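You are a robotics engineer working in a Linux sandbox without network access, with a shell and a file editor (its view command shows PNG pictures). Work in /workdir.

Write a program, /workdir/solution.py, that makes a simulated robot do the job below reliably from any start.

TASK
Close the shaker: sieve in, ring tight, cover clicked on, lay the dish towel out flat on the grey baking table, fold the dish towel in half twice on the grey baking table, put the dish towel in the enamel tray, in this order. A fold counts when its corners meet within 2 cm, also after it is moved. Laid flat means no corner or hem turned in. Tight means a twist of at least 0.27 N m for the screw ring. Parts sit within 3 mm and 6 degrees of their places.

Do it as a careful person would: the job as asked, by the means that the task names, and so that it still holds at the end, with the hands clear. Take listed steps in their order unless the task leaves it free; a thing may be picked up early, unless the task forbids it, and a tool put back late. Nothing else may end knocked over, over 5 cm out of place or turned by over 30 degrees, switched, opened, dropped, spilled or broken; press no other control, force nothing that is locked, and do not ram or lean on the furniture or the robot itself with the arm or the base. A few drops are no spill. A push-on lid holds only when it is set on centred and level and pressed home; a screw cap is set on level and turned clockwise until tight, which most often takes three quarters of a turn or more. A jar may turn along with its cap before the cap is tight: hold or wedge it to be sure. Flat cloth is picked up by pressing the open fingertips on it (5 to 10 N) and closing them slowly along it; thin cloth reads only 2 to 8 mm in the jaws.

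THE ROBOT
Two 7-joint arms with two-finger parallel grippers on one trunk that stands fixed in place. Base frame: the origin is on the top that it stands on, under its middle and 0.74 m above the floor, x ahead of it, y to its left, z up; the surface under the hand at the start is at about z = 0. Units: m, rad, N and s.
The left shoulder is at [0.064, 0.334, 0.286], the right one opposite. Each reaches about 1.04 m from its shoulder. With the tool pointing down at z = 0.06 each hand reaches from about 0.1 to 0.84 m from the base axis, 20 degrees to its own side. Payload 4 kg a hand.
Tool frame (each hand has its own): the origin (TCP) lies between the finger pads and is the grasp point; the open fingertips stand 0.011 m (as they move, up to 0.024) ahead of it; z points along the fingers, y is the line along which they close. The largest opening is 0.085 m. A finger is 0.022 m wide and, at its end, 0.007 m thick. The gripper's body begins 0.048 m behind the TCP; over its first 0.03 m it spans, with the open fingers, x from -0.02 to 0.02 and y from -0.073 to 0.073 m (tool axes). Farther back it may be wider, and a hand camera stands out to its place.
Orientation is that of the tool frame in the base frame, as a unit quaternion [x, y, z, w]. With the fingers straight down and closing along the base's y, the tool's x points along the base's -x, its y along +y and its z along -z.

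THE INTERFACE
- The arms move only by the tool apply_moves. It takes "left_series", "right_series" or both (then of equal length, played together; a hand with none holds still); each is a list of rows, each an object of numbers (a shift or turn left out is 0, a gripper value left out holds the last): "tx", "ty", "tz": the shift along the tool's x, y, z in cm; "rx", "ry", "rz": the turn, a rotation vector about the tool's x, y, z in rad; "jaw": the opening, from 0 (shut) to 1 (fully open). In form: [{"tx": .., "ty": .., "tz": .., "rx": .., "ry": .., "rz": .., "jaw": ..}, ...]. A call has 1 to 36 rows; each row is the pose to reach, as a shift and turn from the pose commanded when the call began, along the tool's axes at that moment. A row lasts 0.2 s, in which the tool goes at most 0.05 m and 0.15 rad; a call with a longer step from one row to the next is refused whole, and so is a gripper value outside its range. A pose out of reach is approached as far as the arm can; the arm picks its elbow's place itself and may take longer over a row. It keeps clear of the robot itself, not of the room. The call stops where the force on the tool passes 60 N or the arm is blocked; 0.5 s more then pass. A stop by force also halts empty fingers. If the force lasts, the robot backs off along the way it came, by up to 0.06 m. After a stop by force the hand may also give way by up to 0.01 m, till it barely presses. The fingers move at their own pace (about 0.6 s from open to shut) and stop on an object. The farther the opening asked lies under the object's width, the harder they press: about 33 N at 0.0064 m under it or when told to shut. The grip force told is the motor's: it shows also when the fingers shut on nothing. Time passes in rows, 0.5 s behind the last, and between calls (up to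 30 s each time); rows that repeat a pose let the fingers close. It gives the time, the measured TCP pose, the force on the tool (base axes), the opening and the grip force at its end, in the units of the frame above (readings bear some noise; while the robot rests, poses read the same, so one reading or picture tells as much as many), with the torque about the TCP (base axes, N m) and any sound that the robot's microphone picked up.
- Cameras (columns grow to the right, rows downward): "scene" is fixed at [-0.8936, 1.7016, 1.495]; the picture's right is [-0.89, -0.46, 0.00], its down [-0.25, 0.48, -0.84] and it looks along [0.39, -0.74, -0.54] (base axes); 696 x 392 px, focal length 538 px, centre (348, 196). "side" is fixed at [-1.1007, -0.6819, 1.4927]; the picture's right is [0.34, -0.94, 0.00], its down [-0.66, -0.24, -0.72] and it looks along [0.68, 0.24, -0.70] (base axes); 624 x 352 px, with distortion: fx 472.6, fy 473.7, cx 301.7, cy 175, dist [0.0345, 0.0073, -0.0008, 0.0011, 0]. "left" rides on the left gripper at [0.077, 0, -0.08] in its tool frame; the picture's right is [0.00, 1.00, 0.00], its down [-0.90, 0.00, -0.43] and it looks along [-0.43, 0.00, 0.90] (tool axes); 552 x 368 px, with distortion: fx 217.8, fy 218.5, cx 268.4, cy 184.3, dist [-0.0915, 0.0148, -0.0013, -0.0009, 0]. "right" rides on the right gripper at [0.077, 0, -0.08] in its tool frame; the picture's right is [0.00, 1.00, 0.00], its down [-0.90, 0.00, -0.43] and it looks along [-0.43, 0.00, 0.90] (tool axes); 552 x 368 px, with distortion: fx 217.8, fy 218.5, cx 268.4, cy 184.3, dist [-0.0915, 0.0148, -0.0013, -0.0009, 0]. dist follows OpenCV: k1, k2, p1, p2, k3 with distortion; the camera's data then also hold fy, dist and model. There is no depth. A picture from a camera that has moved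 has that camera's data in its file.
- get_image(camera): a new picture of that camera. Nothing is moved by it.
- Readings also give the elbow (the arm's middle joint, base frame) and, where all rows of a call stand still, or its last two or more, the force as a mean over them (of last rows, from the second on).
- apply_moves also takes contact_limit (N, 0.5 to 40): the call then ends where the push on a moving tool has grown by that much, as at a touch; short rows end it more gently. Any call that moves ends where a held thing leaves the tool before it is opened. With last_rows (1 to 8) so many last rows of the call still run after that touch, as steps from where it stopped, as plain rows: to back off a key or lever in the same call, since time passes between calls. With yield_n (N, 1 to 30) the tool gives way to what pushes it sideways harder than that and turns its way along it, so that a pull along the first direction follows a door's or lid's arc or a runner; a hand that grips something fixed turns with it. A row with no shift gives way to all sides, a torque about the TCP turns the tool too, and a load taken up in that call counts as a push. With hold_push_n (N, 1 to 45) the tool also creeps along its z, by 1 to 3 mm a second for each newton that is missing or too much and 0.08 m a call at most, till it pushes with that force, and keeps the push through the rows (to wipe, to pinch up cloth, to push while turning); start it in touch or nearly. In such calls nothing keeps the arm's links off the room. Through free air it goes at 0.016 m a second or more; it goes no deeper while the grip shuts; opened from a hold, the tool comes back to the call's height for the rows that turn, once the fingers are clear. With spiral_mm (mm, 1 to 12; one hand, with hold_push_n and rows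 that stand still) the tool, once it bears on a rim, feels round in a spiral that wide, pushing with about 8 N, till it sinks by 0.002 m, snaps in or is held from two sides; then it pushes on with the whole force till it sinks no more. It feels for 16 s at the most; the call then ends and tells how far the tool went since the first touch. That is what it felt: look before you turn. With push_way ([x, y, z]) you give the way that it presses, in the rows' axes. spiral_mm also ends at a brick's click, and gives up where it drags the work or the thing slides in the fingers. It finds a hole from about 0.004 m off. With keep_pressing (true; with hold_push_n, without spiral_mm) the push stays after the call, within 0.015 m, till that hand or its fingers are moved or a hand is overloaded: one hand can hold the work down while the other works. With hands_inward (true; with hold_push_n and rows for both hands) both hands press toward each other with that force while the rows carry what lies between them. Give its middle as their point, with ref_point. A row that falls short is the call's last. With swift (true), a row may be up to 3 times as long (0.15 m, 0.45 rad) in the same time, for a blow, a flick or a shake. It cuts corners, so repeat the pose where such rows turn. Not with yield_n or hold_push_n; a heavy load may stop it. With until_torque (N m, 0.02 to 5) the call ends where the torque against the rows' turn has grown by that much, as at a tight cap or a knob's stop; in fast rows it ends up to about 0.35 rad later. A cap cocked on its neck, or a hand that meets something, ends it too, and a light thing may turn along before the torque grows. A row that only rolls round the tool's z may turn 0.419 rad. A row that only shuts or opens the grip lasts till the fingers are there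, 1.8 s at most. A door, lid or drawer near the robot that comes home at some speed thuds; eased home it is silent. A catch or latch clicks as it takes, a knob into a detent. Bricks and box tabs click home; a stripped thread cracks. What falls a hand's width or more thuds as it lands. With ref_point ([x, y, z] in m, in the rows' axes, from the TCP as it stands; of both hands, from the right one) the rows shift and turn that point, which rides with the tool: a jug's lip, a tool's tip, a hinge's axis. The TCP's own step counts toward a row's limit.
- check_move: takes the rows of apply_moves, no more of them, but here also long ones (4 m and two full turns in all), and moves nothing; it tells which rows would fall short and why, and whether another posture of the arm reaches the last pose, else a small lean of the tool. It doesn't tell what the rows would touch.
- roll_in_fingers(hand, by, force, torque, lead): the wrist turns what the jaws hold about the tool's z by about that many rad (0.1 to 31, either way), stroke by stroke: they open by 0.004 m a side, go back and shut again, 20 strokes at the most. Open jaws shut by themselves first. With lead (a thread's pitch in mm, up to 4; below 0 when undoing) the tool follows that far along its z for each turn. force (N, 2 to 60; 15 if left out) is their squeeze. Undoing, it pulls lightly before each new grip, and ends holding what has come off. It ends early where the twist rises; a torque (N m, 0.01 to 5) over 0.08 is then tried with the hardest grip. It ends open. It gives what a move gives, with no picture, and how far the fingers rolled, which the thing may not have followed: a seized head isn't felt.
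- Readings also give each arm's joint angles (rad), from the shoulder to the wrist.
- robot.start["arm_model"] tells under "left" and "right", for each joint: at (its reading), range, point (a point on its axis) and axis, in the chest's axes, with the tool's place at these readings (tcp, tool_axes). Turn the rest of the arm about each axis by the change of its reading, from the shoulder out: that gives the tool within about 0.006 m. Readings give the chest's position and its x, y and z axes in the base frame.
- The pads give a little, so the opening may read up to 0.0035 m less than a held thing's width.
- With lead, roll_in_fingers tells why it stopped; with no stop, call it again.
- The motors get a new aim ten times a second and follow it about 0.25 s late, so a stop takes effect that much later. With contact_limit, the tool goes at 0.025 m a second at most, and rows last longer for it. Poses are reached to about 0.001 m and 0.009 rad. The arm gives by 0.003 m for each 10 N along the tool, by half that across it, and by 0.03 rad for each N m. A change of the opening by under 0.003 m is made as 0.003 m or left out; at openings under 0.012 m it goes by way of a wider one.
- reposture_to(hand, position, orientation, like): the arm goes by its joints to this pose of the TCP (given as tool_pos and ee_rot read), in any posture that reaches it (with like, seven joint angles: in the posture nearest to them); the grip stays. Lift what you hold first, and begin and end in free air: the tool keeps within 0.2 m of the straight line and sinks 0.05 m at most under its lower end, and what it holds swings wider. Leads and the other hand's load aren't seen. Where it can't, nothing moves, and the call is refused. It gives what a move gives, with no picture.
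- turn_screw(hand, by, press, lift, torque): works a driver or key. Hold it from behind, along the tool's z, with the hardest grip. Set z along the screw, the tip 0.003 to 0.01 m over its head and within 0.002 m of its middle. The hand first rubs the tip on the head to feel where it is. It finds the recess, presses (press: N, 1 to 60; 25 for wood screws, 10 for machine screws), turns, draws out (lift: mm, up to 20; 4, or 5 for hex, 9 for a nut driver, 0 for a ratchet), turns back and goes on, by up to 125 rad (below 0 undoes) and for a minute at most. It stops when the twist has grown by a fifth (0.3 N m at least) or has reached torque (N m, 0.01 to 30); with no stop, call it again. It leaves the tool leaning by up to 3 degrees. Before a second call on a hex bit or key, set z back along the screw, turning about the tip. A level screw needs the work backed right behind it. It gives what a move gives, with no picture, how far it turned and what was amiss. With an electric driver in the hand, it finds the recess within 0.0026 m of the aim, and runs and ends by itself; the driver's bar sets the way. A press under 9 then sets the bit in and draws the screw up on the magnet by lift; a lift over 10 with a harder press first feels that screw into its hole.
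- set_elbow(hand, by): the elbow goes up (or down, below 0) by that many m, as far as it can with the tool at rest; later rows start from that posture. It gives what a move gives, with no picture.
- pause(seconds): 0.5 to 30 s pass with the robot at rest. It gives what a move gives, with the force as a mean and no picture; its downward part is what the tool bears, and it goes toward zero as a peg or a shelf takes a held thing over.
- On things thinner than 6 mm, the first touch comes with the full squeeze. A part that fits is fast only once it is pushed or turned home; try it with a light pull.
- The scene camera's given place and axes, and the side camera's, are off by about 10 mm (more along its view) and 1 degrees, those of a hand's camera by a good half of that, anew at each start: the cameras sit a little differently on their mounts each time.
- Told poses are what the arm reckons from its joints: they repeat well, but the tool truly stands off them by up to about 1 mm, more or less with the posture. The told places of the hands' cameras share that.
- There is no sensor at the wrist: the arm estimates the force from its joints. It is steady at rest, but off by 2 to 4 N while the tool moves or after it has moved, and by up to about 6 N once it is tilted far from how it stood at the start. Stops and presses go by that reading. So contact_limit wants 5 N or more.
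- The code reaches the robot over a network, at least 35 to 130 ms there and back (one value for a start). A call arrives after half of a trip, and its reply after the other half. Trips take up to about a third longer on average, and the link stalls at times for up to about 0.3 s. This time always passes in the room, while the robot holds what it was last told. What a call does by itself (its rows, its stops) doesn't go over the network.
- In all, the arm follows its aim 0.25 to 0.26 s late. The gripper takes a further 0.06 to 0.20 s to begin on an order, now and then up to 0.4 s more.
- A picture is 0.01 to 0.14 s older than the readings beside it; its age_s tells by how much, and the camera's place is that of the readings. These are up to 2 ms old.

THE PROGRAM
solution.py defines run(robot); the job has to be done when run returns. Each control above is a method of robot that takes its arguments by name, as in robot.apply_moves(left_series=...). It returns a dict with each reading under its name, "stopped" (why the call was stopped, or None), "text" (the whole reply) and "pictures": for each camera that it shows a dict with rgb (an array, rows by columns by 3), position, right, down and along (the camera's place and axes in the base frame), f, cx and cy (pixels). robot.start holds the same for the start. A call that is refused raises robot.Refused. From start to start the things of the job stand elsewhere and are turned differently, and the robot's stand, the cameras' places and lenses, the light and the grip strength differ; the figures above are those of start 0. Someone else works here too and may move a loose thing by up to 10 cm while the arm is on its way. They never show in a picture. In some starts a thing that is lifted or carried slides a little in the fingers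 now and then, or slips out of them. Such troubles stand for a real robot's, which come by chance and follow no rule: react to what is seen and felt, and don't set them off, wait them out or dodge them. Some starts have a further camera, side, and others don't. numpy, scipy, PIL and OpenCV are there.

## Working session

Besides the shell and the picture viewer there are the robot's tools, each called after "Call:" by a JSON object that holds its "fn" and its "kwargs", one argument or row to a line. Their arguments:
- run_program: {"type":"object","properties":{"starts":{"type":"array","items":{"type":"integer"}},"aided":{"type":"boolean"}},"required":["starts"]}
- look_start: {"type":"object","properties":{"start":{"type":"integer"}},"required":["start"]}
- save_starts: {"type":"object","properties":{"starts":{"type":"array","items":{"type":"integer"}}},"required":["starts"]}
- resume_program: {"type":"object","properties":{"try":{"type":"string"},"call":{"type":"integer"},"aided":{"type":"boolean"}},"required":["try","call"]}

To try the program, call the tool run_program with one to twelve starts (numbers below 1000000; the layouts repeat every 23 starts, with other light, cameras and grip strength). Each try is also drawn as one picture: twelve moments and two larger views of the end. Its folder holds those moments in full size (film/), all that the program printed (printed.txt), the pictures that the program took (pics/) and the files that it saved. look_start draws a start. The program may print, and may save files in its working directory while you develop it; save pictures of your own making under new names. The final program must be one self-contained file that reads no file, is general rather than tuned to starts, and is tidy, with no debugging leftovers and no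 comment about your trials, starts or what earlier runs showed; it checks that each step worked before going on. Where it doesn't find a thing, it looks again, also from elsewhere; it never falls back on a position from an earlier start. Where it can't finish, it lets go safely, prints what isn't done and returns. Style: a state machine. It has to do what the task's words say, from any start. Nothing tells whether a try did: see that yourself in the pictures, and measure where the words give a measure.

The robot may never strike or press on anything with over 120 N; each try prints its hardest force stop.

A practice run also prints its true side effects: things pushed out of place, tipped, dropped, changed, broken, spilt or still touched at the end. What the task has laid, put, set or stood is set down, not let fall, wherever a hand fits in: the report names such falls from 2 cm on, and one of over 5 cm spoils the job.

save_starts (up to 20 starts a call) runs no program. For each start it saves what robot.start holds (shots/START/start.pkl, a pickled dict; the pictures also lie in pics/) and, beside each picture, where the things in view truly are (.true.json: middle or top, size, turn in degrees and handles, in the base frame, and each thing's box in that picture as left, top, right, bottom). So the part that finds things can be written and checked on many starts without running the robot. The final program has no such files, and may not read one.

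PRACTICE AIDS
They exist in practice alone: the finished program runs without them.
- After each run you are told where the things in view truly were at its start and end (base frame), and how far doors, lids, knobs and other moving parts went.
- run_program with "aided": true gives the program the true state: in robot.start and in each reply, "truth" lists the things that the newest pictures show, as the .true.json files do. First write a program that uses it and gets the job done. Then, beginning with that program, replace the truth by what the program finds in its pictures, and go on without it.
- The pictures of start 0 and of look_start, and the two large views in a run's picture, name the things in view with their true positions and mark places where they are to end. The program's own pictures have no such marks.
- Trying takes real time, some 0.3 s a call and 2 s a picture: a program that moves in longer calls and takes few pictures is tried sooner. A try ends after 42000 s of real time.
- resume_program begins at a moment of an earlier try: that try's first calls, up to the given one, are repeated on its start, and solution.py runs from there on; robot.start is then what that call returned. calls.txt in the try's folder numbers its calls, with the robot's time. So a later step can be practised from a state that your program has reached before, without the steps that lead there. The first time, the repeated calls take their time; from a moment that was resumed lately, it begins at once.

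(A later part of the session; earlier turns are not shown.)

View /tmp/m.png

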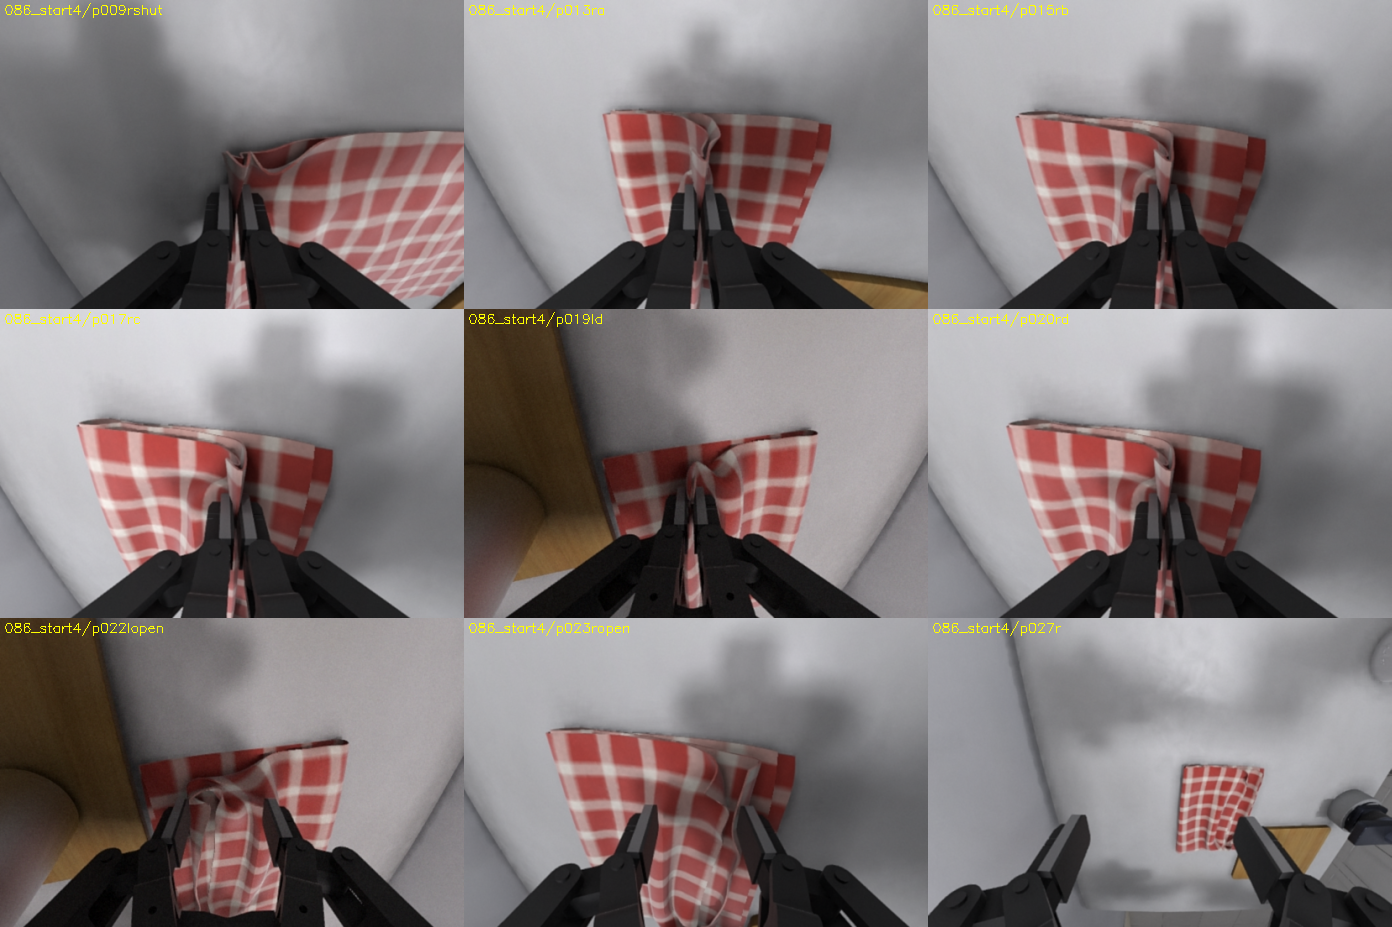

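```bash
cd /workdir && for n in 058 060 064 065 066 075 076 077; do r=$(ls -d runs/${n}_*); echo "== $r"; grep -E "GAPS" $r/log.txt | awk '{v=$NF; print}' | tail -12 | grep -E "shut|landed|survey|towed|apex" | tail -8 | cut -c6-125; grep -A14 -E "STATE second fold" $r/log.txt | grep -E "w0.0(0|1)" | head -2 | cut -c1-150; done
```

```text
== runs/058_start6
shut (301 -230 1) (323 217 1) (666 198 4) (639 -248 18) 01:447 32:447 03:338 12:343 02:562 13:562 0.92
apex (274 -67 30) (275 -54 26) (616 -53 22) (600 -87 26) 01:13 32:37 03:326 12:341 02:342 13:326 0.04
landed (275 38 3) (276 40 1) (619 40 2) (613 32 23) 01:3 32:23 03:338 12:343 02:344 13:337 0.49
survey (275 38 3) (276 40 1) (619 40 2) (613 32 23) 01:3 32:23 03:338 12:343 02:344 13:337 0.51
shut (313 38 3) (313 41 1) (586 43 1) (581 39 23) 01:3 32:22 03:268 12:273 02:273 13:268 0.4
apex (532 191 36) (526 197 34) (503 196 37) (501 232 48) 01:8 32:37 03:52 12:23 02:29 13:45 0.08
landed (544 92 4) (536 102 2) (516 102 6) (517 95 27) 01:12 32:22 03:35 12:20 02:29 13:32 0.25
survey (543 92 4) (536 103 2) (515 102 6) (517 96 25) 01:13 32:20 03:33 12:21 02:29 13:30 0.27
89 apply t=472.5(54) l [0.4516, 0.2557, 0.0258] F[-1.1, -3.4, 10.7] w0.0052 g28 r [0.4509, 0.0488, 0.0267] F[0.6, 0.3, 9.4] w0.0044 g42
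92 apply t=477.8(70) l [0.3151, 0.1762, 0.2023] F[0.8, -2.2, 2.5] w0.0037 g42 r [0.5204, 0.197, 0.1969] F[-0.2, -0.3, -1.1] w0.0044 g41
== runs/060_start6
survey (271 -98 4) (273 -96 1) (616 -98 3) (611 -100 21) 01:4 32:18 03:340 12:343 02:345 13:338 0.51
shut (307 -99 3) (308 -97 1) (584 -101 2) (579 -100 21) 01:3 32:19 03:272 12:276 02:277 13:271 0.42
apex (537 192 38) (531 192 37) (530 193 34) (525 235 47) 01:6 32:44 03:45 12:3 02:8 13:44 0.07
landed (553 91 2) (547 100 1) (547 105 5) (545 98 25) 01:10 32:21 03:25 12:6 02:15 13:24 0.24
survey (550 92 3) (544 101 1) (544 106 5) (543 101 23) 01:11 32:18 03:23 12:6 02:15 13:22 0.26
shut (530 80 2) (523 89 1) (522 94 5) (520 87 22) 01:11 32:18 03:23 12:6 02:16 13:21 0.24
towed (251 -594 9) (238 -588 5) (226 -582 11) (227 -587 26) 01:14 32:15 03:30 12:14 02:27 13:23 0.24
survey (255 -590 8) (242 -584 6) (231 -578 11) (232 -583 26) 01:14 32:15 03:30 12:13 02:27 13:22 0.26
42 apply t=501.1(23) l [0.4491, 0.1254, 0.0256] F[-1.2, -4.9, 9.9] w0.0041 g25 r [0.4457, -0.082, 0.0267] F[0.5, 1.8, 9.4] w0.0044 g25
45 apply t=506.6(33) l [0.3135, 0.1766, 0.2015] F[2.2, 0.8, 1.1] w0.0041 g24 r [0.5186, 0.1969, 0.1978] F[2.3, -0.6, -2.6] w0.0037 g41
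== runs/064_start6
survey (278 -96 4) (280 -95 1) (623 -95 3) (615 -98 24) 01:3 32:22 03:337 12:343 02:345 13:335 0.52
shut (312 -96 4) (315 -95 1) (575 -106 1) (572 -101 26) 01:4 32:25 03:260 12:260 02:263 13:258 0.4
apex (536 199 36) (532 206 36) (533 208 34) (525 238 52) 01:8 32:35 03:43 12:2 02:9 13:36 0.06
landed (550 92 2) (546 99 2) (546 106 4) (543 98 27) 01:8 32:24 03:26 12:7 02:14 13:25 0.24
survey (549 93 2) (545 100 2) (544 107 4) (543 100 24) 01:8 32:21 03:23 12:7 02:15 13:22 0.26
shut (534 84 2) (530 91 2) (529 98 4) (521 87 26) 01:8 32:25 03:27 12:7 02:15 13:25 0.24
towed (244 -580 7) (241 -573 7) (225 -566 10) (225 -576 25) 01:7 32:18 03:26 12:17 02:23 13:24 0.25
survey (245 -580 7) (241 -573 7) (225 -566 10) (225 -576 25) 01:8 32:18 03:27 12:17 02:24 13:24 0.26
54 apply t=496.8(31) l [0.4556, 0.1269, 0.0258] F[1.5, -1.9, 10.3] w0.0041 g29 r [0.4514, -0.0805, 0.0269] F[1.5, 1.7, 8.4] w0.0044 g25
57 apply t=502.3(46) l [0.3135, 0.1772, 0.2005] F[0.3, -2.3, 0.1] w0.0041 g29 r [0.5187, 0.1961, 0.1985] F[1.9, -1.5, -0.5] w0.0044 g25
== runs/065_start6
survey (194 -540 6) (186 -537 6) (176 -530 10) (175 -543 29) 01:8 32:23 03:29 12:12 02:20 13:26 0.26
== runs/066_start6
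survey (232 -556 6) (224 -550 6) (214 -541 9) (208 -554 28) 01:10 32:23 03:32 12:13 02:23 13:27 0.26
== runs/075_start4
shut (409 -295 1) (527 52 31) (386 60 1) (446 -391 5) 01:367 32:454 03:102 12:144 02:355 13:451 0.36
survey (668 -164 5) (618 273 22) (356 149 2) (568 -273 9) 01:440 32:472 03:147 12:290 02:441 13:548 0.56
shut (663 -177 5) (625 259 24) (371 133 18) (584 -265 24) 01:438 32:451 03:119 12:283 02:426 13:525 0.58
survey (366 -262 2) (334 221 1) (667 243 1) (686 -237 1) 01:484 32:480 03:320 12:333 02:587 13:577 0.95
shut (390 -252 13) (350 203 1) (658 245 1) (683 -234 1) 01:456 32:479 03:293 12:310 02:564 13:549 0.95
survey (676 -233 1) (649 235 20) (329 252 1) (340 -231 6) 01:469 32:483 03:336 12:321 02:596 13:559 0.98
79 apply t=588.0(37) l [0.4565, 0.1142, 0.0263] F[-0.8, -0.6, 9.8] w0.0099 g34 r [0.4564, -0.0829, 0.0267] F[-1.0, 0.6, 10.1] w0.0125 g33
82 apply t=589.0(6) l [0.4551, 0.1158, 0.036] F[-0.1, -0.5, 0.3] w0.0045 g15 r [0.4546, -0.0835, 0.0362] F[-0.2, 1.4, -1.2] w0.0120 g32
== runs/076_start4
survey (688 -239 1) (671 234 22) (338 245 1) (359 -235 12) 01:473 32:480 03:329 12:333 02:597 13:563 0.99
shut (695 -222 1) (677 215 22) (344 229 1) (363 -216 12) 01:437 32:445 03:332 12:333 02:571 13:533 0.91
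survey (682 -225 1) (538 69 22) (289 -154 1) (355 -224 12) 01:328 32:96 03:327 12:334 02:399 13:345 0.54
== runs/077_start4
apex (625 -204 30) (607 -158 40) (276 -179 31) (299 -206 43) 01:50 32:37 03:326 12:331 02:349 13:311 0.07
landed (627 -101 1) (620 -103 1) (276 -98 1) (296 -91 14) 01:7 32:24 03:331 12:344 02:351 13:324 0.51
survey (627 -101 1) (620 -103 1) (276 -98 1) (296 -91 14) 01:7 32:24 03:331 12:344 02:351 13:324 0.52
shut (602 -95 1) (598 -97 1) (302 -95 1) (323 -88 14) 01:4 32:25 03:279 12:296 02:300 13:275 0.42
apex (510 219 17) (504 196 19) (522 198 19) (523 183 57) 01:23 32:40 03:55 12:18 02:24 13:44 0.06
landed (522 126 2) (519 127 2) (531 122 1) (535 69 1) 01:3 32:53 03:58 12:13 02:9 13:60 0.26
survey (522 126 2) (518 127 2) (531 122 1) (535 70 1) 01:4 32:52 03:57 12:13 02:9 13:59 0.27
survey (522 126 2) (518 127 2) (531 122 1) (535 70 1) 01:4 32:52 03:57 12:13 02:9 13:59 0.27
24 apply t=519.4(114) l [0.4521, 0.1195, 0.026] F[-2.1, -0.7, 10.9] w0.0040 g14 r [0.4496, -0.0823, 0.0268] F[-2.2, 1.5, 10.0] w0.0120 g34
27 apply t=521.5(29) l [0.451, 0.1203, 0.0304] F[-2.0, -0.1, 1.1] w0.0040 g13 r [0.4484, -0.0841, 0.0311] F[-0.8, 1.1, 0.3] w0.0115 g33
```

```bash
cd /workdir; ls; ls src dev; wc -l src/*.py dev/*.py; ls runs | tail -20
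```

```text
dev
pics
runs
shots
solution.py
src
start0
v
dev:
build.py
dry.py
e_sight_air.py
f_towel_air.py
f_towel_v1.py
fold_head.py
fold_tail.py
g.sh
geo.py
hooks.py
l.sh
last.sh
lib0.py
lib1.py
lib2.py
mont.py
off.py
shear.py
spreads.py
state_3.pkl
state_6.pkl
sum.sh
t.py
t1.py
t_const.py
t_parts.py
t_parts2.py
t_plan.py
t_tips.py
top.py
tow.py
x.sh

src:
a_base.py
b_view.py
c_parts.py
d_shaker.py
e_sight.py
f_towel.py
z_main.py
   279 src/a_base.py
   160 src/b_view.py
   189 src/c_parts.py
   432 src/d_shaker.py
   199 src/e_sight.py
   494 src/f_towel.py
   188 src/z_main.py
    13 dev/build.py
    62 dev/dry.py
   163 dev/e_sight_air.py
   187 dev/f_towel_air.py
   175 dev/f_towel_v1.py
    35 dev/fold_head.py
    17 dev/fold_tail.py
    19 dev/geo.py
    61 dev/hooks.py
    60 dev/lib0.py
   127 dev/lib1.py
   156 dev/lib2.py
    17 dev/mont.py
    10 dev/off.py
    16 dev/shear.py
    32 dev/spreads.py
    24 dev/t.py
    12 dev/t1.py
    25 dev/t_const.py
    11 dev/t_parts.py
    17 dev/t_parts2.py
    23 dev/t_plan.py
    20 dev/t_tips.py
    21 dev/top.py
    22 dev/tow.py
  3266 total
068_start8
068_start9
069_start4
070_start4
071_start4
072_start4
073_start4
074_start4
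075_start4
076_start4
077_start4
078_start4
079_start4
080_start4
081_start4
082_start4
083_start4
084_start4
085_start4
086_start4
```

```bash
cd /workdir; cat src/f_towel.py
```

```text
# ---------------------------------------------------------------- handling the towel

THINNEST = 0.0013               # jaws that read less have only nipped the hem


def touching(point, axes, width, clearance, out):
    """Where the TCP stands when the pads are just over a point near an edge of the cloth; `out` leads off the cloth.

    A pitched hand touches with one corner of each pad, which has to be on the cloth as well as the pad's middle.
    """
    raised = axes[:, 0] * np.clip(0.11 * axes[2, 0], -0.011, 0.011)
    share = np.clip(0.5 - 0.7 * unit(raised) @ out, 0, 1)
    return at_height(point, clearance) - axes[:, 2] * tip_ahead(width) + raised * (share, share, 1)


def holding(point, axes, width=None):
    """The pose in which the shut fingertips are at a point."""
    return to(point - axes[:, 2] * tip_ahead(0), axes, width)


def leaning(way, angle):
    """The turn that leans a hand's wrist toward a level direction."""
    return turned(np.cross(Z, way) * angle)


def trailing(depth, run, most=0.7):
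    """Steps (along, up) that lay most of hanging cloth down such that its hem is drawn along from the first touch."""
    lying = np.array([length for length in (1e-4, 0.012, 0.03, 0.06, 0.1, 0.15, 0.2) if length < most * depth])
    pull, hanging = 0.4 * lying, depth - lying
    drawn = (run - depth) * 0.8 * np.minimum(0.3 + lying / 0.02, 1)
    return list(zip(drawn + lying + pull * np.arcsinh(hanging / pull), np.hypot(hanging, pull) - pull))


def outward(corners):
    """The ways in which the corners of a polygon point."""
    sides = unit(np.roll(corners, -1, axis=0) - corners)
    return unit(np.roll(sides, 1, axis=0) - sides)


def off_wall(position):
    """The nearest place in which a hand can turn freely."""
    return np.minimum(position, (0.6, 1, 1))


def yaw_of(axes):
    return heading(axes[:, 1]) - PI / 2


def wrist_roll(hand, position, yaw):
    """About how far the last joint of a hand that points down is from the middle of its range."""
    return wrapped(yaw - PI - heading(position - SHOULDER[hand]))


def pinch_axes(hand, point, way, turn=0.0):
    """A hand's axes for a pinch that closes along `way` as nearly as reach allows and can then make that turn."""
    offset, pitch = np.mgrid[-1.5:1.51:0.05, -0.6:0.61:0.025].reshape(2, -1)
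    easy = heading(point - SHOULDER[hand]) + PI + 0.4 * SIDE[hand] - turn / 2
    yaw = easy + wrapped(heading(way) + PI / 2 + offset - easy, PI)
    wrist = norm((point - SHOULDER[hand])[:2] + 0.31 * (np.sin(pitch) * [np.cos(yaw), np.sin(yaw)]).T)
    centres, radii = hand_spheres(-Z * tip_ahead(0), np.eye(3), 0.04)
    wallward = -np.c_[np.cos(yaw) * np.cos(pitch), np.sin(yaw), np.cos(yaw) * np.sin(pitch)]
    body = point[0] + (wallward @ centres.T + radii - 0.07 * centres[:, 2])[:, -10:].max(axis=1)
    trouble = np.abs(wrist - np.clip(wrist, 0.275, 0.7)) + np.maximum(body + 0.016 - WALL_X, 0)
    best = np.argmin(offset ** 2 + pitch ** 2 + 100 * trouble)
    return down(yaw[best], pitch[best])


def corner_keys(spots):
    """Given a point and the way out at a corner for each hand: key poses by the fingertips' inset and height."""
    axes = {h: pinch_axes(h, *spots[h]) for h in spots}

    def key(inset, height, lean=0.0, width=None):
        tilted = {h: leaning(out, lean) @ axes[h] for h, (_, out) in spots.items()}
        return {h: to(touching(point - out * inset, tilted[h], 0, height, out), tilted[h], width)
                for h, (point, out) in spots.items()}

    return key


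class Towel:
    """What all work on the towel shares: looking at it, pinching it up and letting it go."""

    MIDDLE = vec(0.48, 0, 0)    # of the free part of the table in front of both arms
    SURVEY = {h: to((0.49, 0.18 * SIDE[h], 0.28), inward(h, 0), OPEN) for h in HANDS}
    ASIDE = {h: to((0.47, 0.45 * SIDE[h], 0.25), inward(h, 0.6), OPEN) for h in HANDS}

    def __init__(self, arms, eyes, board, red_things):
        self.arms, self.eyes, self.board = arms, eyes, board
        self.red_things = red_things    # outlines of what must not be taken for the towel

    def take_posture(self):
        self.arms.go({h: to(at_height(self.arms.place(h), 0.28), width=OPEN) for h in HANDS})
        for hand in HANDS[::-1]:
            self.arms.reposture(hand, *self.SURVEY[hand][:2])

    def approach(self, key):
        """Move empty hands through free air; each wrist turns away from the wall, and the way that it can go."""
        arms, keys = self.arms, [{}, {}, {}]
        for hand, (goal, axes, width) in key.items():
            start, now = arms.place(hand), arms.axes(hand)
            turn = (wrist_roll(hand, goal, yaw_of(axes)) - wrist_roll(hand, start, yaw_of(now))
                    + heading(goal - SHOULDER[hand]) - heading(start - SHOULDER[hand]))
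            if start[0] > 0.6:
                keys[0][hand] = to(off_wall(start))
            if abs(turn) > 2.8:
                keys[1][hand] = to(off_wall(at_height((start + goal) / 2, max(start[2], goal[2]))),
                                   down(yaw_of(now) + turn / 2), width)
            keys[2][hand] = to(off_wall(goal), axes, width)
        for part in keys + [key] * any(goal[0] > 0.6 for goal, _, _ in key.values()):
            if part:
                arms.leave(part)

    def outline(self, *hands, centre=MIDDLE, reach=(0.25, 0.38), height=0.002):
        outline = Outline(Plan([self.eyes.look(h) for h in hands], centre, reach, self.red_things, height))
        draw(self.arms, outline)  # DEV
        return outline

    def survey(self, height=0.002):
        """Look down on the working area with both cameras; a flipped wrist or a drifted elbow is set right."""
        with contextlib.suppress(Failed):
            self.approach(self.SURVEY)
        for hand, (position, axes, _) in self.SURVEY.items():
            joints = self.arms.reading[hand + '_joint angles']
            if joints[5] < 0 or abs(joints[2]) > 1.1 or norm(self.arms.place(hand) - position) > 0.01:
                self.arms.reposture(hand, position, axes)
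        return self.outline(*HANDS, height=height)

    def find(self):
        """Points of the towel, wherever it lies."""
        stations = [('right', (0.36, -0.22, 0.24), down(1.1 * PI)), *[(h, *self.SURVEY[h][:2]) for h in HANDS],
                    ('right', (0.42, -0.6, 0.28), down(0.8 * PI, 0.1)), ('left', (0.38, 0.3, 0.28), down(PI))]
        for hand, position, axes in stations:
            points = red_patch(self.eyes.look_from(hand, vec(*position), axes), self.red_things)
            if points is not None:
                return points
        raise Failed('the towel was not found')

    def clear(self, tip):
        """Whether the fingers have room round a tip."""
        return self.board.beyond(tip.place)[0] > 0.04 and tip.place[0] < WALL_X - 0.03

    def holds(self, hand):
        return 0.0006 < self.arms.width(hand) < 0.02

    def check_hold(self, *hands):
        for hand in hands:
            if not self.holds(hand):
                raise Failed(f'the {hand} hand does not hold the towel')

    def pinch(self, spots, width, push=7, clearance=0.004, step=0.0, anchored=False):
        """Pinch the cloth up from the table; spots gives a point, the hand's axes and the way out for each hand.

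        Where the outer finger stands beside the cloth, the hand tilts so that it is lower by `step`.
        If anchored, the hand moves in as it shuts, so that the inner finger stays where it is.
        """
        arms, widths = self.arms, [width] * 3 + list(np.arange(width - 0.01, 0.012, -0.01)) + [0]

        def tilted(hand, opening):
            _, axes, out = spots[hand]
            return leaning(out, math.asin(step / (max(opening, 0.016) + 0.004))) @ axes

        def pose(hand, opening):
            shift = (tilted(hand, width) - tilted(hand, opening))[:, 2] * 0.02 - spots[hand][2] * anchored * (width - opening) / 2
            return goals[hand] + shift, tilted(hand, opening), opening

        goals = {h: touching(spots[h][0], tilted(h, width), width, clearance, spots[h][2]) for h in spots}
        self.approach({h: to(goals[h] + Z * 0.06, tilted(h, width), width) for h in spots})
        arms.leave({h: to(goals[h]) for h in spots})
        rows = {h + '_series': arms.series(h, [pose(h, w) for w in widths]) for h in spots}
        arms.call('apply_moves', **rows, hold_push_n=push)
        snap(self.eyes, 'shut', list(spots))  # DEV

    def release(self, *hands, width=0.04):
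        """Open these hands where they are and lift them off the cloth."""
        self.arms.leave({**{h: to(width=width) for h in hands}, 'rows': 2})
        self.arms.leave({h: to(self.arms.place(h) + Z * 0.06) for h in hands})

    def check_layers(self, hands, thinnest, thickest):
        """Let go again unless the jaws' openings show the right number of layers."""
        if not all(thinnest < self.arms.width(h) < thickest for h in hands):
            self.release(*hands, width=0.05)
            raise Failed('the fingers did not get the right layers')

    def let_go(self):
        """Lay down in the working area what the hands still hold, and open them."""
        arms, held = self.arms, [h for h in HANDS if self.holds(h)]
        arms.leave({h: to(at_height(arms.place(h), max(arms.place(h)[2], 0.09)), None, 0 if h in held else 0.04) for h in HANDS})
        goals = {h: vec(0.47, arms.place(h)[1], 0.04) for h in held}
        if len(held) == 1:
            self.approach({OTHER[held[0]]: self.ASIDE[OTHER[held[0]]]})
            goals[held[0]][1] = 0.28 * SIDE[held[0]]
        if held:
            arms.leave({h: to(goals[h] + Z * 0.05, down(yaw_of(arms.axes(h)))) for h in held})
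            arms.leave({h: to(goals[h]) for h in held})
            self.release(*held)


class Spreading(Towel):
    """Untangles the towel and lays it out flat, with its long sides across in front of the robot."""

    NEAR, FAR = 0.28, 0.7       # between which the towel is laid

    def pinch_tips(self, tips, turns, inset=0.012, width=0.046):
        """Pinch up tips of the towel, such that the hands can make these turns afterwards."""
        points = {h: tip.place - tip.out * inset for h, tip in tips.items()}
        self.pinch({h: (points[h], pinch_axes(h, points[h], tip.out, turns[h]), tip.out) for h, tip in tips.items()},
                   width, step=0.0012)
        self.arms.leave({h: to(self.arms.place(h) + Z * 0.025) for h in tips})

    def take(self, hand, tip):
        """Grip the towel at a tip, or farther in if the hand stays empty."""
        for inset, width in ((0.011, 0.042), (0.022, 0.07)):
            self.pinch_tips({hand: tip}, {hand: 0}, inset, width)
            if THINNEST < self.arms.width(hand) < 0.012:
                return
            self.release(hand)
        raise Failed('the towel could not be pinched up')

    def take_first(self):
        """Grip the towel by the tip that sticks out farthest; tells with which hand."""
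        points = self.find()
        centre = np.median(points, axis=0)
        hand = 'left' if centre[1] > 0.05 else 'right'
        end = points[np.argmax(norm(points - centre) - 2 * np.maximum(0.2 - points[:, 0], 0))]
        axes = pinch_axes(hand, end, np.cross(Z, end - SHOULDER[hand]))
        self.approach({hand: holding(at_height(end, 0.13), axes, OPEN), OTHER[hand]: self.ASIDE[OTHER[hand]]})
        outline = self.outline(hand, centre=end, reach=(0.2, 0.2))
        tips = [tip for tip in outline.tips() if norm(tip.place - end) < 0.07 and self.clear(tip)]
        if not tips:
            raise Failed('the towel shows no tip')
        tip = max(tips, key=lambda tip: norm(tip.place - centre) - 0.1 * tip.angle)
        say('first', hand, end, tip.place, tip.out, tip.angle)  # DEV
        self.take(hand, tip)
        return hand

    def drag(self, hand):
        """Let the towel hang from one hand and draw it out across the table; gives its outline."""
        arms, other = self.arms, OTHER[hand]

        def pose(y, z, pitch):
            return {hand: to((0.47, SIDE[hand] * y, z), inward(hand, pitch), 0)}

        self.approach({other: self.ASIDE[other]})
        arms.go({hand: to(off_wall(at_height(arms.place(hand), 0.15)))}, pose(0.05, 0.48, 1.1), pose(-0.2, 0.61, 1.42),
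                pose(-0.28, 0.61, 1.42), soft=3)
        snap(self.eyes, 'hang', [other])  # DEV
        arms.go(pose(-0.17, 0.55, 1.35), pose(0.1, 0.29, 1.0), {**pose(0.34, 0.06, 0.6), other: self.SURVEY[other]},
                pose(0.4, 0.04, 0.6), soft=3)
        self.check_hold(hand)
        return self.outline(other)

    def untangle(self, tips=()):
        """Hand over hand until two opposite corners are held, then lay the towel out by them."""
        arms, tip = self.arms, min(tips, key=lambda tip: tip.angle, default=None)
        if tip is None:
            hand = self.take_first()
        else:
            hand = 'left' if tip.place[1] > 0 else 'right'
            self.approach({OTHER[hand]: self.ASIDE[OTHER[hand]]})
            self.take(hand, tip)
        for least in (0.55, 0.44, 0.44, 0):
            tips, other = self.drag(hand).tips(), OTHER[hand]
            if not tips:
                raise Failed("the towel's tail is not in view")
            tail = max(tips, key=lambda tip: norm(tip.place - arms.place(hand)))
            length = norm((tail.place - arms.place(hand))[:2])
            say('tail', tail.place, tail.angle, 'length', length)  # DEV
            self.take(other, tail)
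            if length > least:
                return self.lay_out({h: inward(h, 0) for h in HANDS}, 1, 0.28, 0.28)
            self.release(hand)
            hand = other

    def spread(self, ends, centre):
        """Lift the towel by the ends of a long hem and lay it out with the other side up."""
        tips = dict(zip(HANDS, sorted(ends, key=lambda end: -end.place[1])))
        way = np.sign(np.cross(centre - tips['right'].place, tips['left'].place - tips['right'].place)[2])
        turns = {h: wrapped(heading(vec(-way, -SIDE[h])) - heading(tips[h].out)) for h in HANDS}
        say('spread', way, turns)  # DEV
        self.pinch_tips(tips, turns)
        self.check_layers(HANDS, THINNEST, 0.005)
        yaws = {h: yaw_of(self.arms.axes(h)) + turns[h] for h in HANDS}
        self.lay_out({h: down(yaws[h] + wrapped(-way * SIDE[h] * PI / 4 - yaws[h], PI)) for h in HANDS}, way, 0.26, 0.32)

    def lay_out(self, upright, way, widest, depth):
        """Let the towel hang between the hands, `depth` long, and lay it down along x, this way."""
        arms, start = self.arms, self.NEAR if way > 0 else self.FAR
        half = min(widest, norm((arms.place('left') - arms.place('right'))[:2]) / 2 - 0.01)

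        def both(run, z, aside=0.0, width=0):
            x = start + way * run
            lean = leaning(-X, np.interp(x, (0.3, 0.6, 0.7), (-0.15, 0.2 + 0.4 * z, 0.35 + 1.1 * z)))
            return {h: holding(vec(x, SIDE[h] * (half + aside), z), lean @ leaning(Y * SIDE[h], 0.5) @ upright[h], width)
                    for h in HANDS}

        arms.go({h: to(off_wall(at_height(arms.place(h), 0.1))) for h in HANDS}, both(0.2, 0.28), both(0.08, 0.37), both(0, 0.37), soft=3)
        self.check_hold(*HANDS)
        arms.go(both(0, 0.37, widest - half), step=0.003, contact_limit=6)
        half = np.subtract(*[arms.place(h) + arms.axes(h)[:, 2] * tip_ahead(0) for h in HANDS])[1] / 2 - 0.003
        snap(self.eyes, 'taut', ['left'])  # DEV
        run = depth + 0.04
        arms.go(both(0, depth + 0.015), *[both(*step) for step in trailing(depth, run)], both(run, 0.013), soft=3)
        self.check_hold(*HANDS)
        snap(self.eyes, 'laid')  # DEV
        arms.go({**both(run, 0.016, 0, 0.03), 'rows': 2})
        arms.leave(both(run, 0.07, 0.02, None))

    def in_place(self, corners):
        """Whether the towel lies such that both hands can work on it."""
        return (unit(corners[1] - corners[0])[1] > 0.97 and abs(corners[:, 1].mean()) < 0.06
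                and self.NEAR < corners[:, 0].min() and corners[:, 0].max() < self.FAR - 0.007)

    def size_up(self, spots):
        """Look at corners from over the towel and from straight above: a tip that stands up shifts between the views."""
        key, sights = corner_keys(spots), {h: [] for h in spots}
        for move, inset in ((self.approach, 0.125), (self.arms.leave, 0.008)):
            move(key(inset, 0.04, width=0.06))
            for hand, (corner, out) in spots.items():
                view = self.eyes.look(hand)
                reach, breadth = Outline(Plan([view], corner - out * 0.04, (0.12, 0.12), self.red_things, 0.001)).nose(corner, out)
                sights[hand].append((reach, breadth, (corner + out * reach - view.place) @ out / view.place[2]))
        found = {}
        for hand, (corner, out) in spots.items():
            (reach, own_reach), breadths, slants = np.transpose(sights[hand])
            height = (reach - own_reach) / (slants[0] - slants[1])
            found[hand] = Corner(corner + out * (own_reach - max(height, 0.004)), height, max(breadths.min() / 2, -own_reach))
            say('CORNER', hand, mm(corner[:2]), 'reach', mm([reach, own_reach]), 'breadth', mm(breadths), 'height', mm(height), 'true', nearest_corner(self.arms, corner, out))  # DEV
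        return found

    def bend_back(self, spots):
        """Grip standing tips clear of the table and bend them the other way by peeling them back; tells which hands did."""
        arms, key = self.arms, corner_keys(spots)
        arms.leave(key(0, 0.003, width=0.055))
        arms.leave({**key(0, 0.003, width=0), 'rows': 3})
        held = [h for h in spots if self.holds(h)]
        if held:
            key = corner_keys({h: spots[h] for h in held})
            with contextlib.suppress(Parted):
                arms.go(key(0.005, 0.02), key(0.04, 0.04, 0.15), key(0.075, 0.02, 0.3), key(0.08, 0.005, 0.3), {'rows': 2},
                        key(0.05, 0.035), key(0.004, 0.014), step=0.02)
        self.release(*spots, width=0.035)
        return held

    def smooth(self, corners, most):
        """Take the creases out of two corners, one for each hand, if they stand up or lack more than `most`."""
        spots, seen = dict(corners), {}
        for tries_left in (3, 2, 1, 0):
            seen.update(self.size_up(spots))
            creased = {h: (seen[h].crease, out) for h, (_, out) in spots.items() if seen[h].lack > most or seen[h].height > 0.0045}
            held = self.bend_back(creased) if creased and tries_left else ()
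            spots = {h: spots[h] for h in creased if h in held or seen[h].height > 0.006}
            if not spots:
                break
        return seen

    def wipe(self, corner, out, missing):
        """Wipe a corner outward, which opens it if it lies turned over on top, and press it down."""
        hand = 'left' if corner[1] > 0 else 'right'
        key, start = corner_keys({hand: (corner, out)}), 0.045 + 2 * missing
        self.approach(key(start, 0.05, width=0))
        for step in (key(start, 0.0045), {**key(0.008, 0.004), 'rows': 6}, {**key(0.008, -0.001), 'rows': 2}, key(0.008, 0.05)):
            self.arms.leave(step)
        snap(self.eyes, 'wiped', [hand])  # DEV


class Folding(Towel):
    """Folds the towel twice and draws it into the tray."""

    OVER_TRAY = [to(position, down(yaw * PI), OPEN)
                 for position, yaw in (((0.2, -0.63, 0.31), 0.8), ((0.36, -0.6, 0.33), 1), ((0.2, -0.74, 0.3), 0.6))]

    def take_up(self, spots, thinnest, width, **how):
        """Pinch the towel up with both hands. Gives the middle between their fingertips, and key poses for that point."""
        arms = self.arms
        self.pinch(spots, width, **how)
        arms.leave({**{h: to(arms.place(h) + Z * 0.009, width=0) for h in HANDS}, 'rows': 4})
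        self.check_layers(HANDS, thinnest, 0.008)
        held = {h: (arms.place(h) + arms.axes(h)[:, 2] * tip_ahead(0), arms.axes(h)) for h in HANDS}
        middle = sum(point for point, _ in held.values()) / 2

        def both(place, z, turn, tilt=np.eye(3), width=0, back=0.0):
            spin = turned(Z * turn)
            return {h: holding(at_height(place + spin @ (point - middle), z) + tilt[:, 2] * back, tilt @ spin @ axes, width)
                    for h, (point, axes) in held.items()}

        return middle * [1, 1, 0], both

    def first_fold(self, outline, corners):
        """Lift the towel by its middle line and lay it down again: the short hems meet, with the crease on the left."""
        arms, ends = self.arms, {'left': outline.middle(*corners[:2]), 'right': outline.middle(*corners[2:])}
        back, far = unit(ends['right'] - ends['left']), ends['left'][0]
        outs, turn = {'left': -back, 'right': back}, -heading(-back)
        off_the_wall = {'left': np.interp(far, (0.65, 0.7), (0.25, 0.6)), 'right': np.interp(far, (0.65, 0.7), (0, 0.55))}
        spots = {h: (ends[h] - outs[h] * 0.017, leaning(back, off_the_wall[h]) @ down(heading(back)), outs[h]) for h in HANDS}
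        middle, both = self.take_up(spots, THINNEST, 0.046, push=10, clearance=0.003)
        depth, start = LONG / 2 - 0.012, vec(0.46, -0.203, 0)
        run = depth + 0.085

        def key(along, up, **fingers):
            return both(start + Y * along, up, turn, leaning(Y, np.interp(along / run, (0.3, 1, 1.05, 1.08), (0.18, 0.6, 0.6, 0.36))), **fingers)

        arms.go(both(middle, depth * 0.8, 0), both(middle, depth + 0.028, 0), key(0, depth + 0.028), soft=3)
        self.check_hold(*HANDS)
        snap(self.eyes, 'apex', ['right'])  # DEV
        arms.go(*[key(*step) for step in trailing(depth, run)], key(run, 0.013), key(run + 0.015, 0.013), soft=3)
        self.check_hold(*HANDS)
        arms.leave({**key(run + 0.015, 0.018, width=0.025), 'rows': 2})
        arms.leave(key(run + 0.025, 0.02, width=None, back=0.06))

    def free_edge(self, place):
        """The near and the far corner of the edge that lies along x about here, with the cloth to its right."""
        outline = self.outline(*HANDS, centre=place, reach=(0.18, 0.09), height=0.003)
        return [outline.corner(outline.points[np.argmax(outline.points @ (Y + way))], -way, -Y, (0.02, 0.08)) for way in (-X, X)]

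    def second_fold(self, corners):
        """Lift the half towel by its far edge and turn it. Lay its free half down, and the held half back over that.

        The held edge stays the same side up, so that it is not turned in; the new crease ends up on the right.
        """
        arms, along = self.arms, unit(corners[2] - corners[1])
        out, points = np.cross(along, Z), {'left': corners[2] - along * 0.032, 'right': corners[1] + along * 0.038}
        spots = {h: (points[h] - out * 0.013, down(heading(along)), out) for h in HANDS}
        middle, both = self.take_up(spots, 0.0026, 0.04, push=8, clearance=0.005, step=0.002, anchored=True)
        inset, beside = 0.031, (middle - corners[1]) @ along
        depth, start, turn = SHORT - inset, vec(0.44, 0.145, 0), wrapped(PI - heading(along))

        def key(along, up):
            return both(start - Y * along, up, turn, leaning(-Y, np.interp(up, (0.15, 0.3), (0, 0.45))))

        arms.go(both(middle - out * 0.07, 0.2, 0), both(vec(0.46, 0.03, 0), depth + 0.025, turn / 2, leaning(-Y, 0.3)),
                key(0, depth + 0.025), soft=3)
        self.check_hold(*HANDS)
        snap(self.eyes, 'apex')  # DEV
        arms.go(*[key(*step) for step in trailing(depth, depth + 0.05, 0.5)], key(0.28, 0.095), key(0.235, 0.12), soft=3)
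        near, far = self.free_edge(start - Y * 0.05)
        say('EDGE', mm(near), mm(far), 'beside', mm(beside))  # DEV
        along = unit(near - far)
        edge, inside, turn = far + along * beside, np.cross(Z, along), turn + wrapped(heading(along) - PI)
        arms.go(*[both(edge + inside * (inset + up - 0.006), up, turn) for up in (0.13, 0.06)], soft=3); snap(self.eyes, 'mid', ['right'])  # DEV
        arms.go(both(edge + inside * inset, 0.011, turn), soft=3)
        self.check_hold(*HANDS)
        snap(self.eyes, 'landed')  # DEV
        self.release(*HANDS)

    def find_tray(self):
        views = []
        for station in self.OVER_TRAY:
            self.approach({**self.SURVEY, 'right': station})
            views.append(self.eyes.look('right'))
            try:
                return Tray(views)
            except Failed:
                pass
        raise Failed('the tray was not found')

    @staticmethod
    def tow_path(tip, back, tray):
        """The way for the towing fingers, from a curve for the point 0.2 m behind them that the towel turns about."""
        trail = tray.axes @ turned(Z * 0.68)[:, 0]
        first, last = tip + back * 0.225, tray.centre - tray.axes @ (0.092, 0.057, 0) + trail * 0.2
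        knots = np.array([first, (0.44, -0.33, 0), last + trail * 0.16, last])
        curve = CubicHermiteSpline((0, 1), knots[::3], 3 * np.diff(knots, axis=0)[::2])
        shares = np.linspace(0.12, 1, 10)
        return curve(shares) + 0.2 * unit(curve(shares, 1)), unit(curve(shares, 1))

    def put_away(self, corners, tray):
        """Grip all layers at the corner where the creases meet, and tow the towel over the table into the tray."""
        arms, index = self.arms, np.argmin(corners @ (1, 1, 0))
        tip, out = corners[index], outward(corners)[index]
        axes = pinch_axes('right', tip, out, 0.3)
        self.pinch({'right': (tip - out * 0.0255, axes, out)}, 0.065, 8, 0.008, step=0.0048)
        self.check_layers(('right',), 0.0028, 0.018)
        keys = [holding(at_height(tip - out * 0.01, 0.021), axes, 0)]
        points, ways = self.tow_path(tip, unit(corners[index - 2] - tip), tray)
        for point, way in zip(points, ways):
            aside = (point - SHOULDER['right']) * [1, 1, 0]
            lean = leaning(unit(aside), np.clip((0.29 - norm(aside)) / 0.3, 0, 0.5))
            height = min(np.interp(tray.beyond(point), (0.03, 0.16), (0.09, 0.022)), 0.04 + 0.7 * norm(point - points[-1]))
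            keys.append(holding(at_height(point, height), lean @ turned(Z * (heading(way) - heading(out))) @ axes))
        arms.move('right', *keys, to(keys[-1][0] - Z * 0.024), soft=3)
        self.check_hold('right')
        snap(self.eyes, 'towed', ['right'])  # DEV
        self.release('right', width=0.03)

    def lies_in(self, tray):
        """Whether all of the towel lies inside the tray's rim."""
        self.approach({'right': self.OVER_TRAY[0]})
        view = self.eyes.look('right')
        outline = Outline(Plan([view], tray.centre, (0.26, 0.26), height=0.012))
        draw(self.arms, outline)  # DEV
        say('INSIDE', Tray([view]).beyond(outline.points).max(), outline.rectangle(LONG / 2, SHORT / 2, 0.03) is not None)  # DEV
        return Tray([view]).beyond(outline.points).max() < 0.005
```

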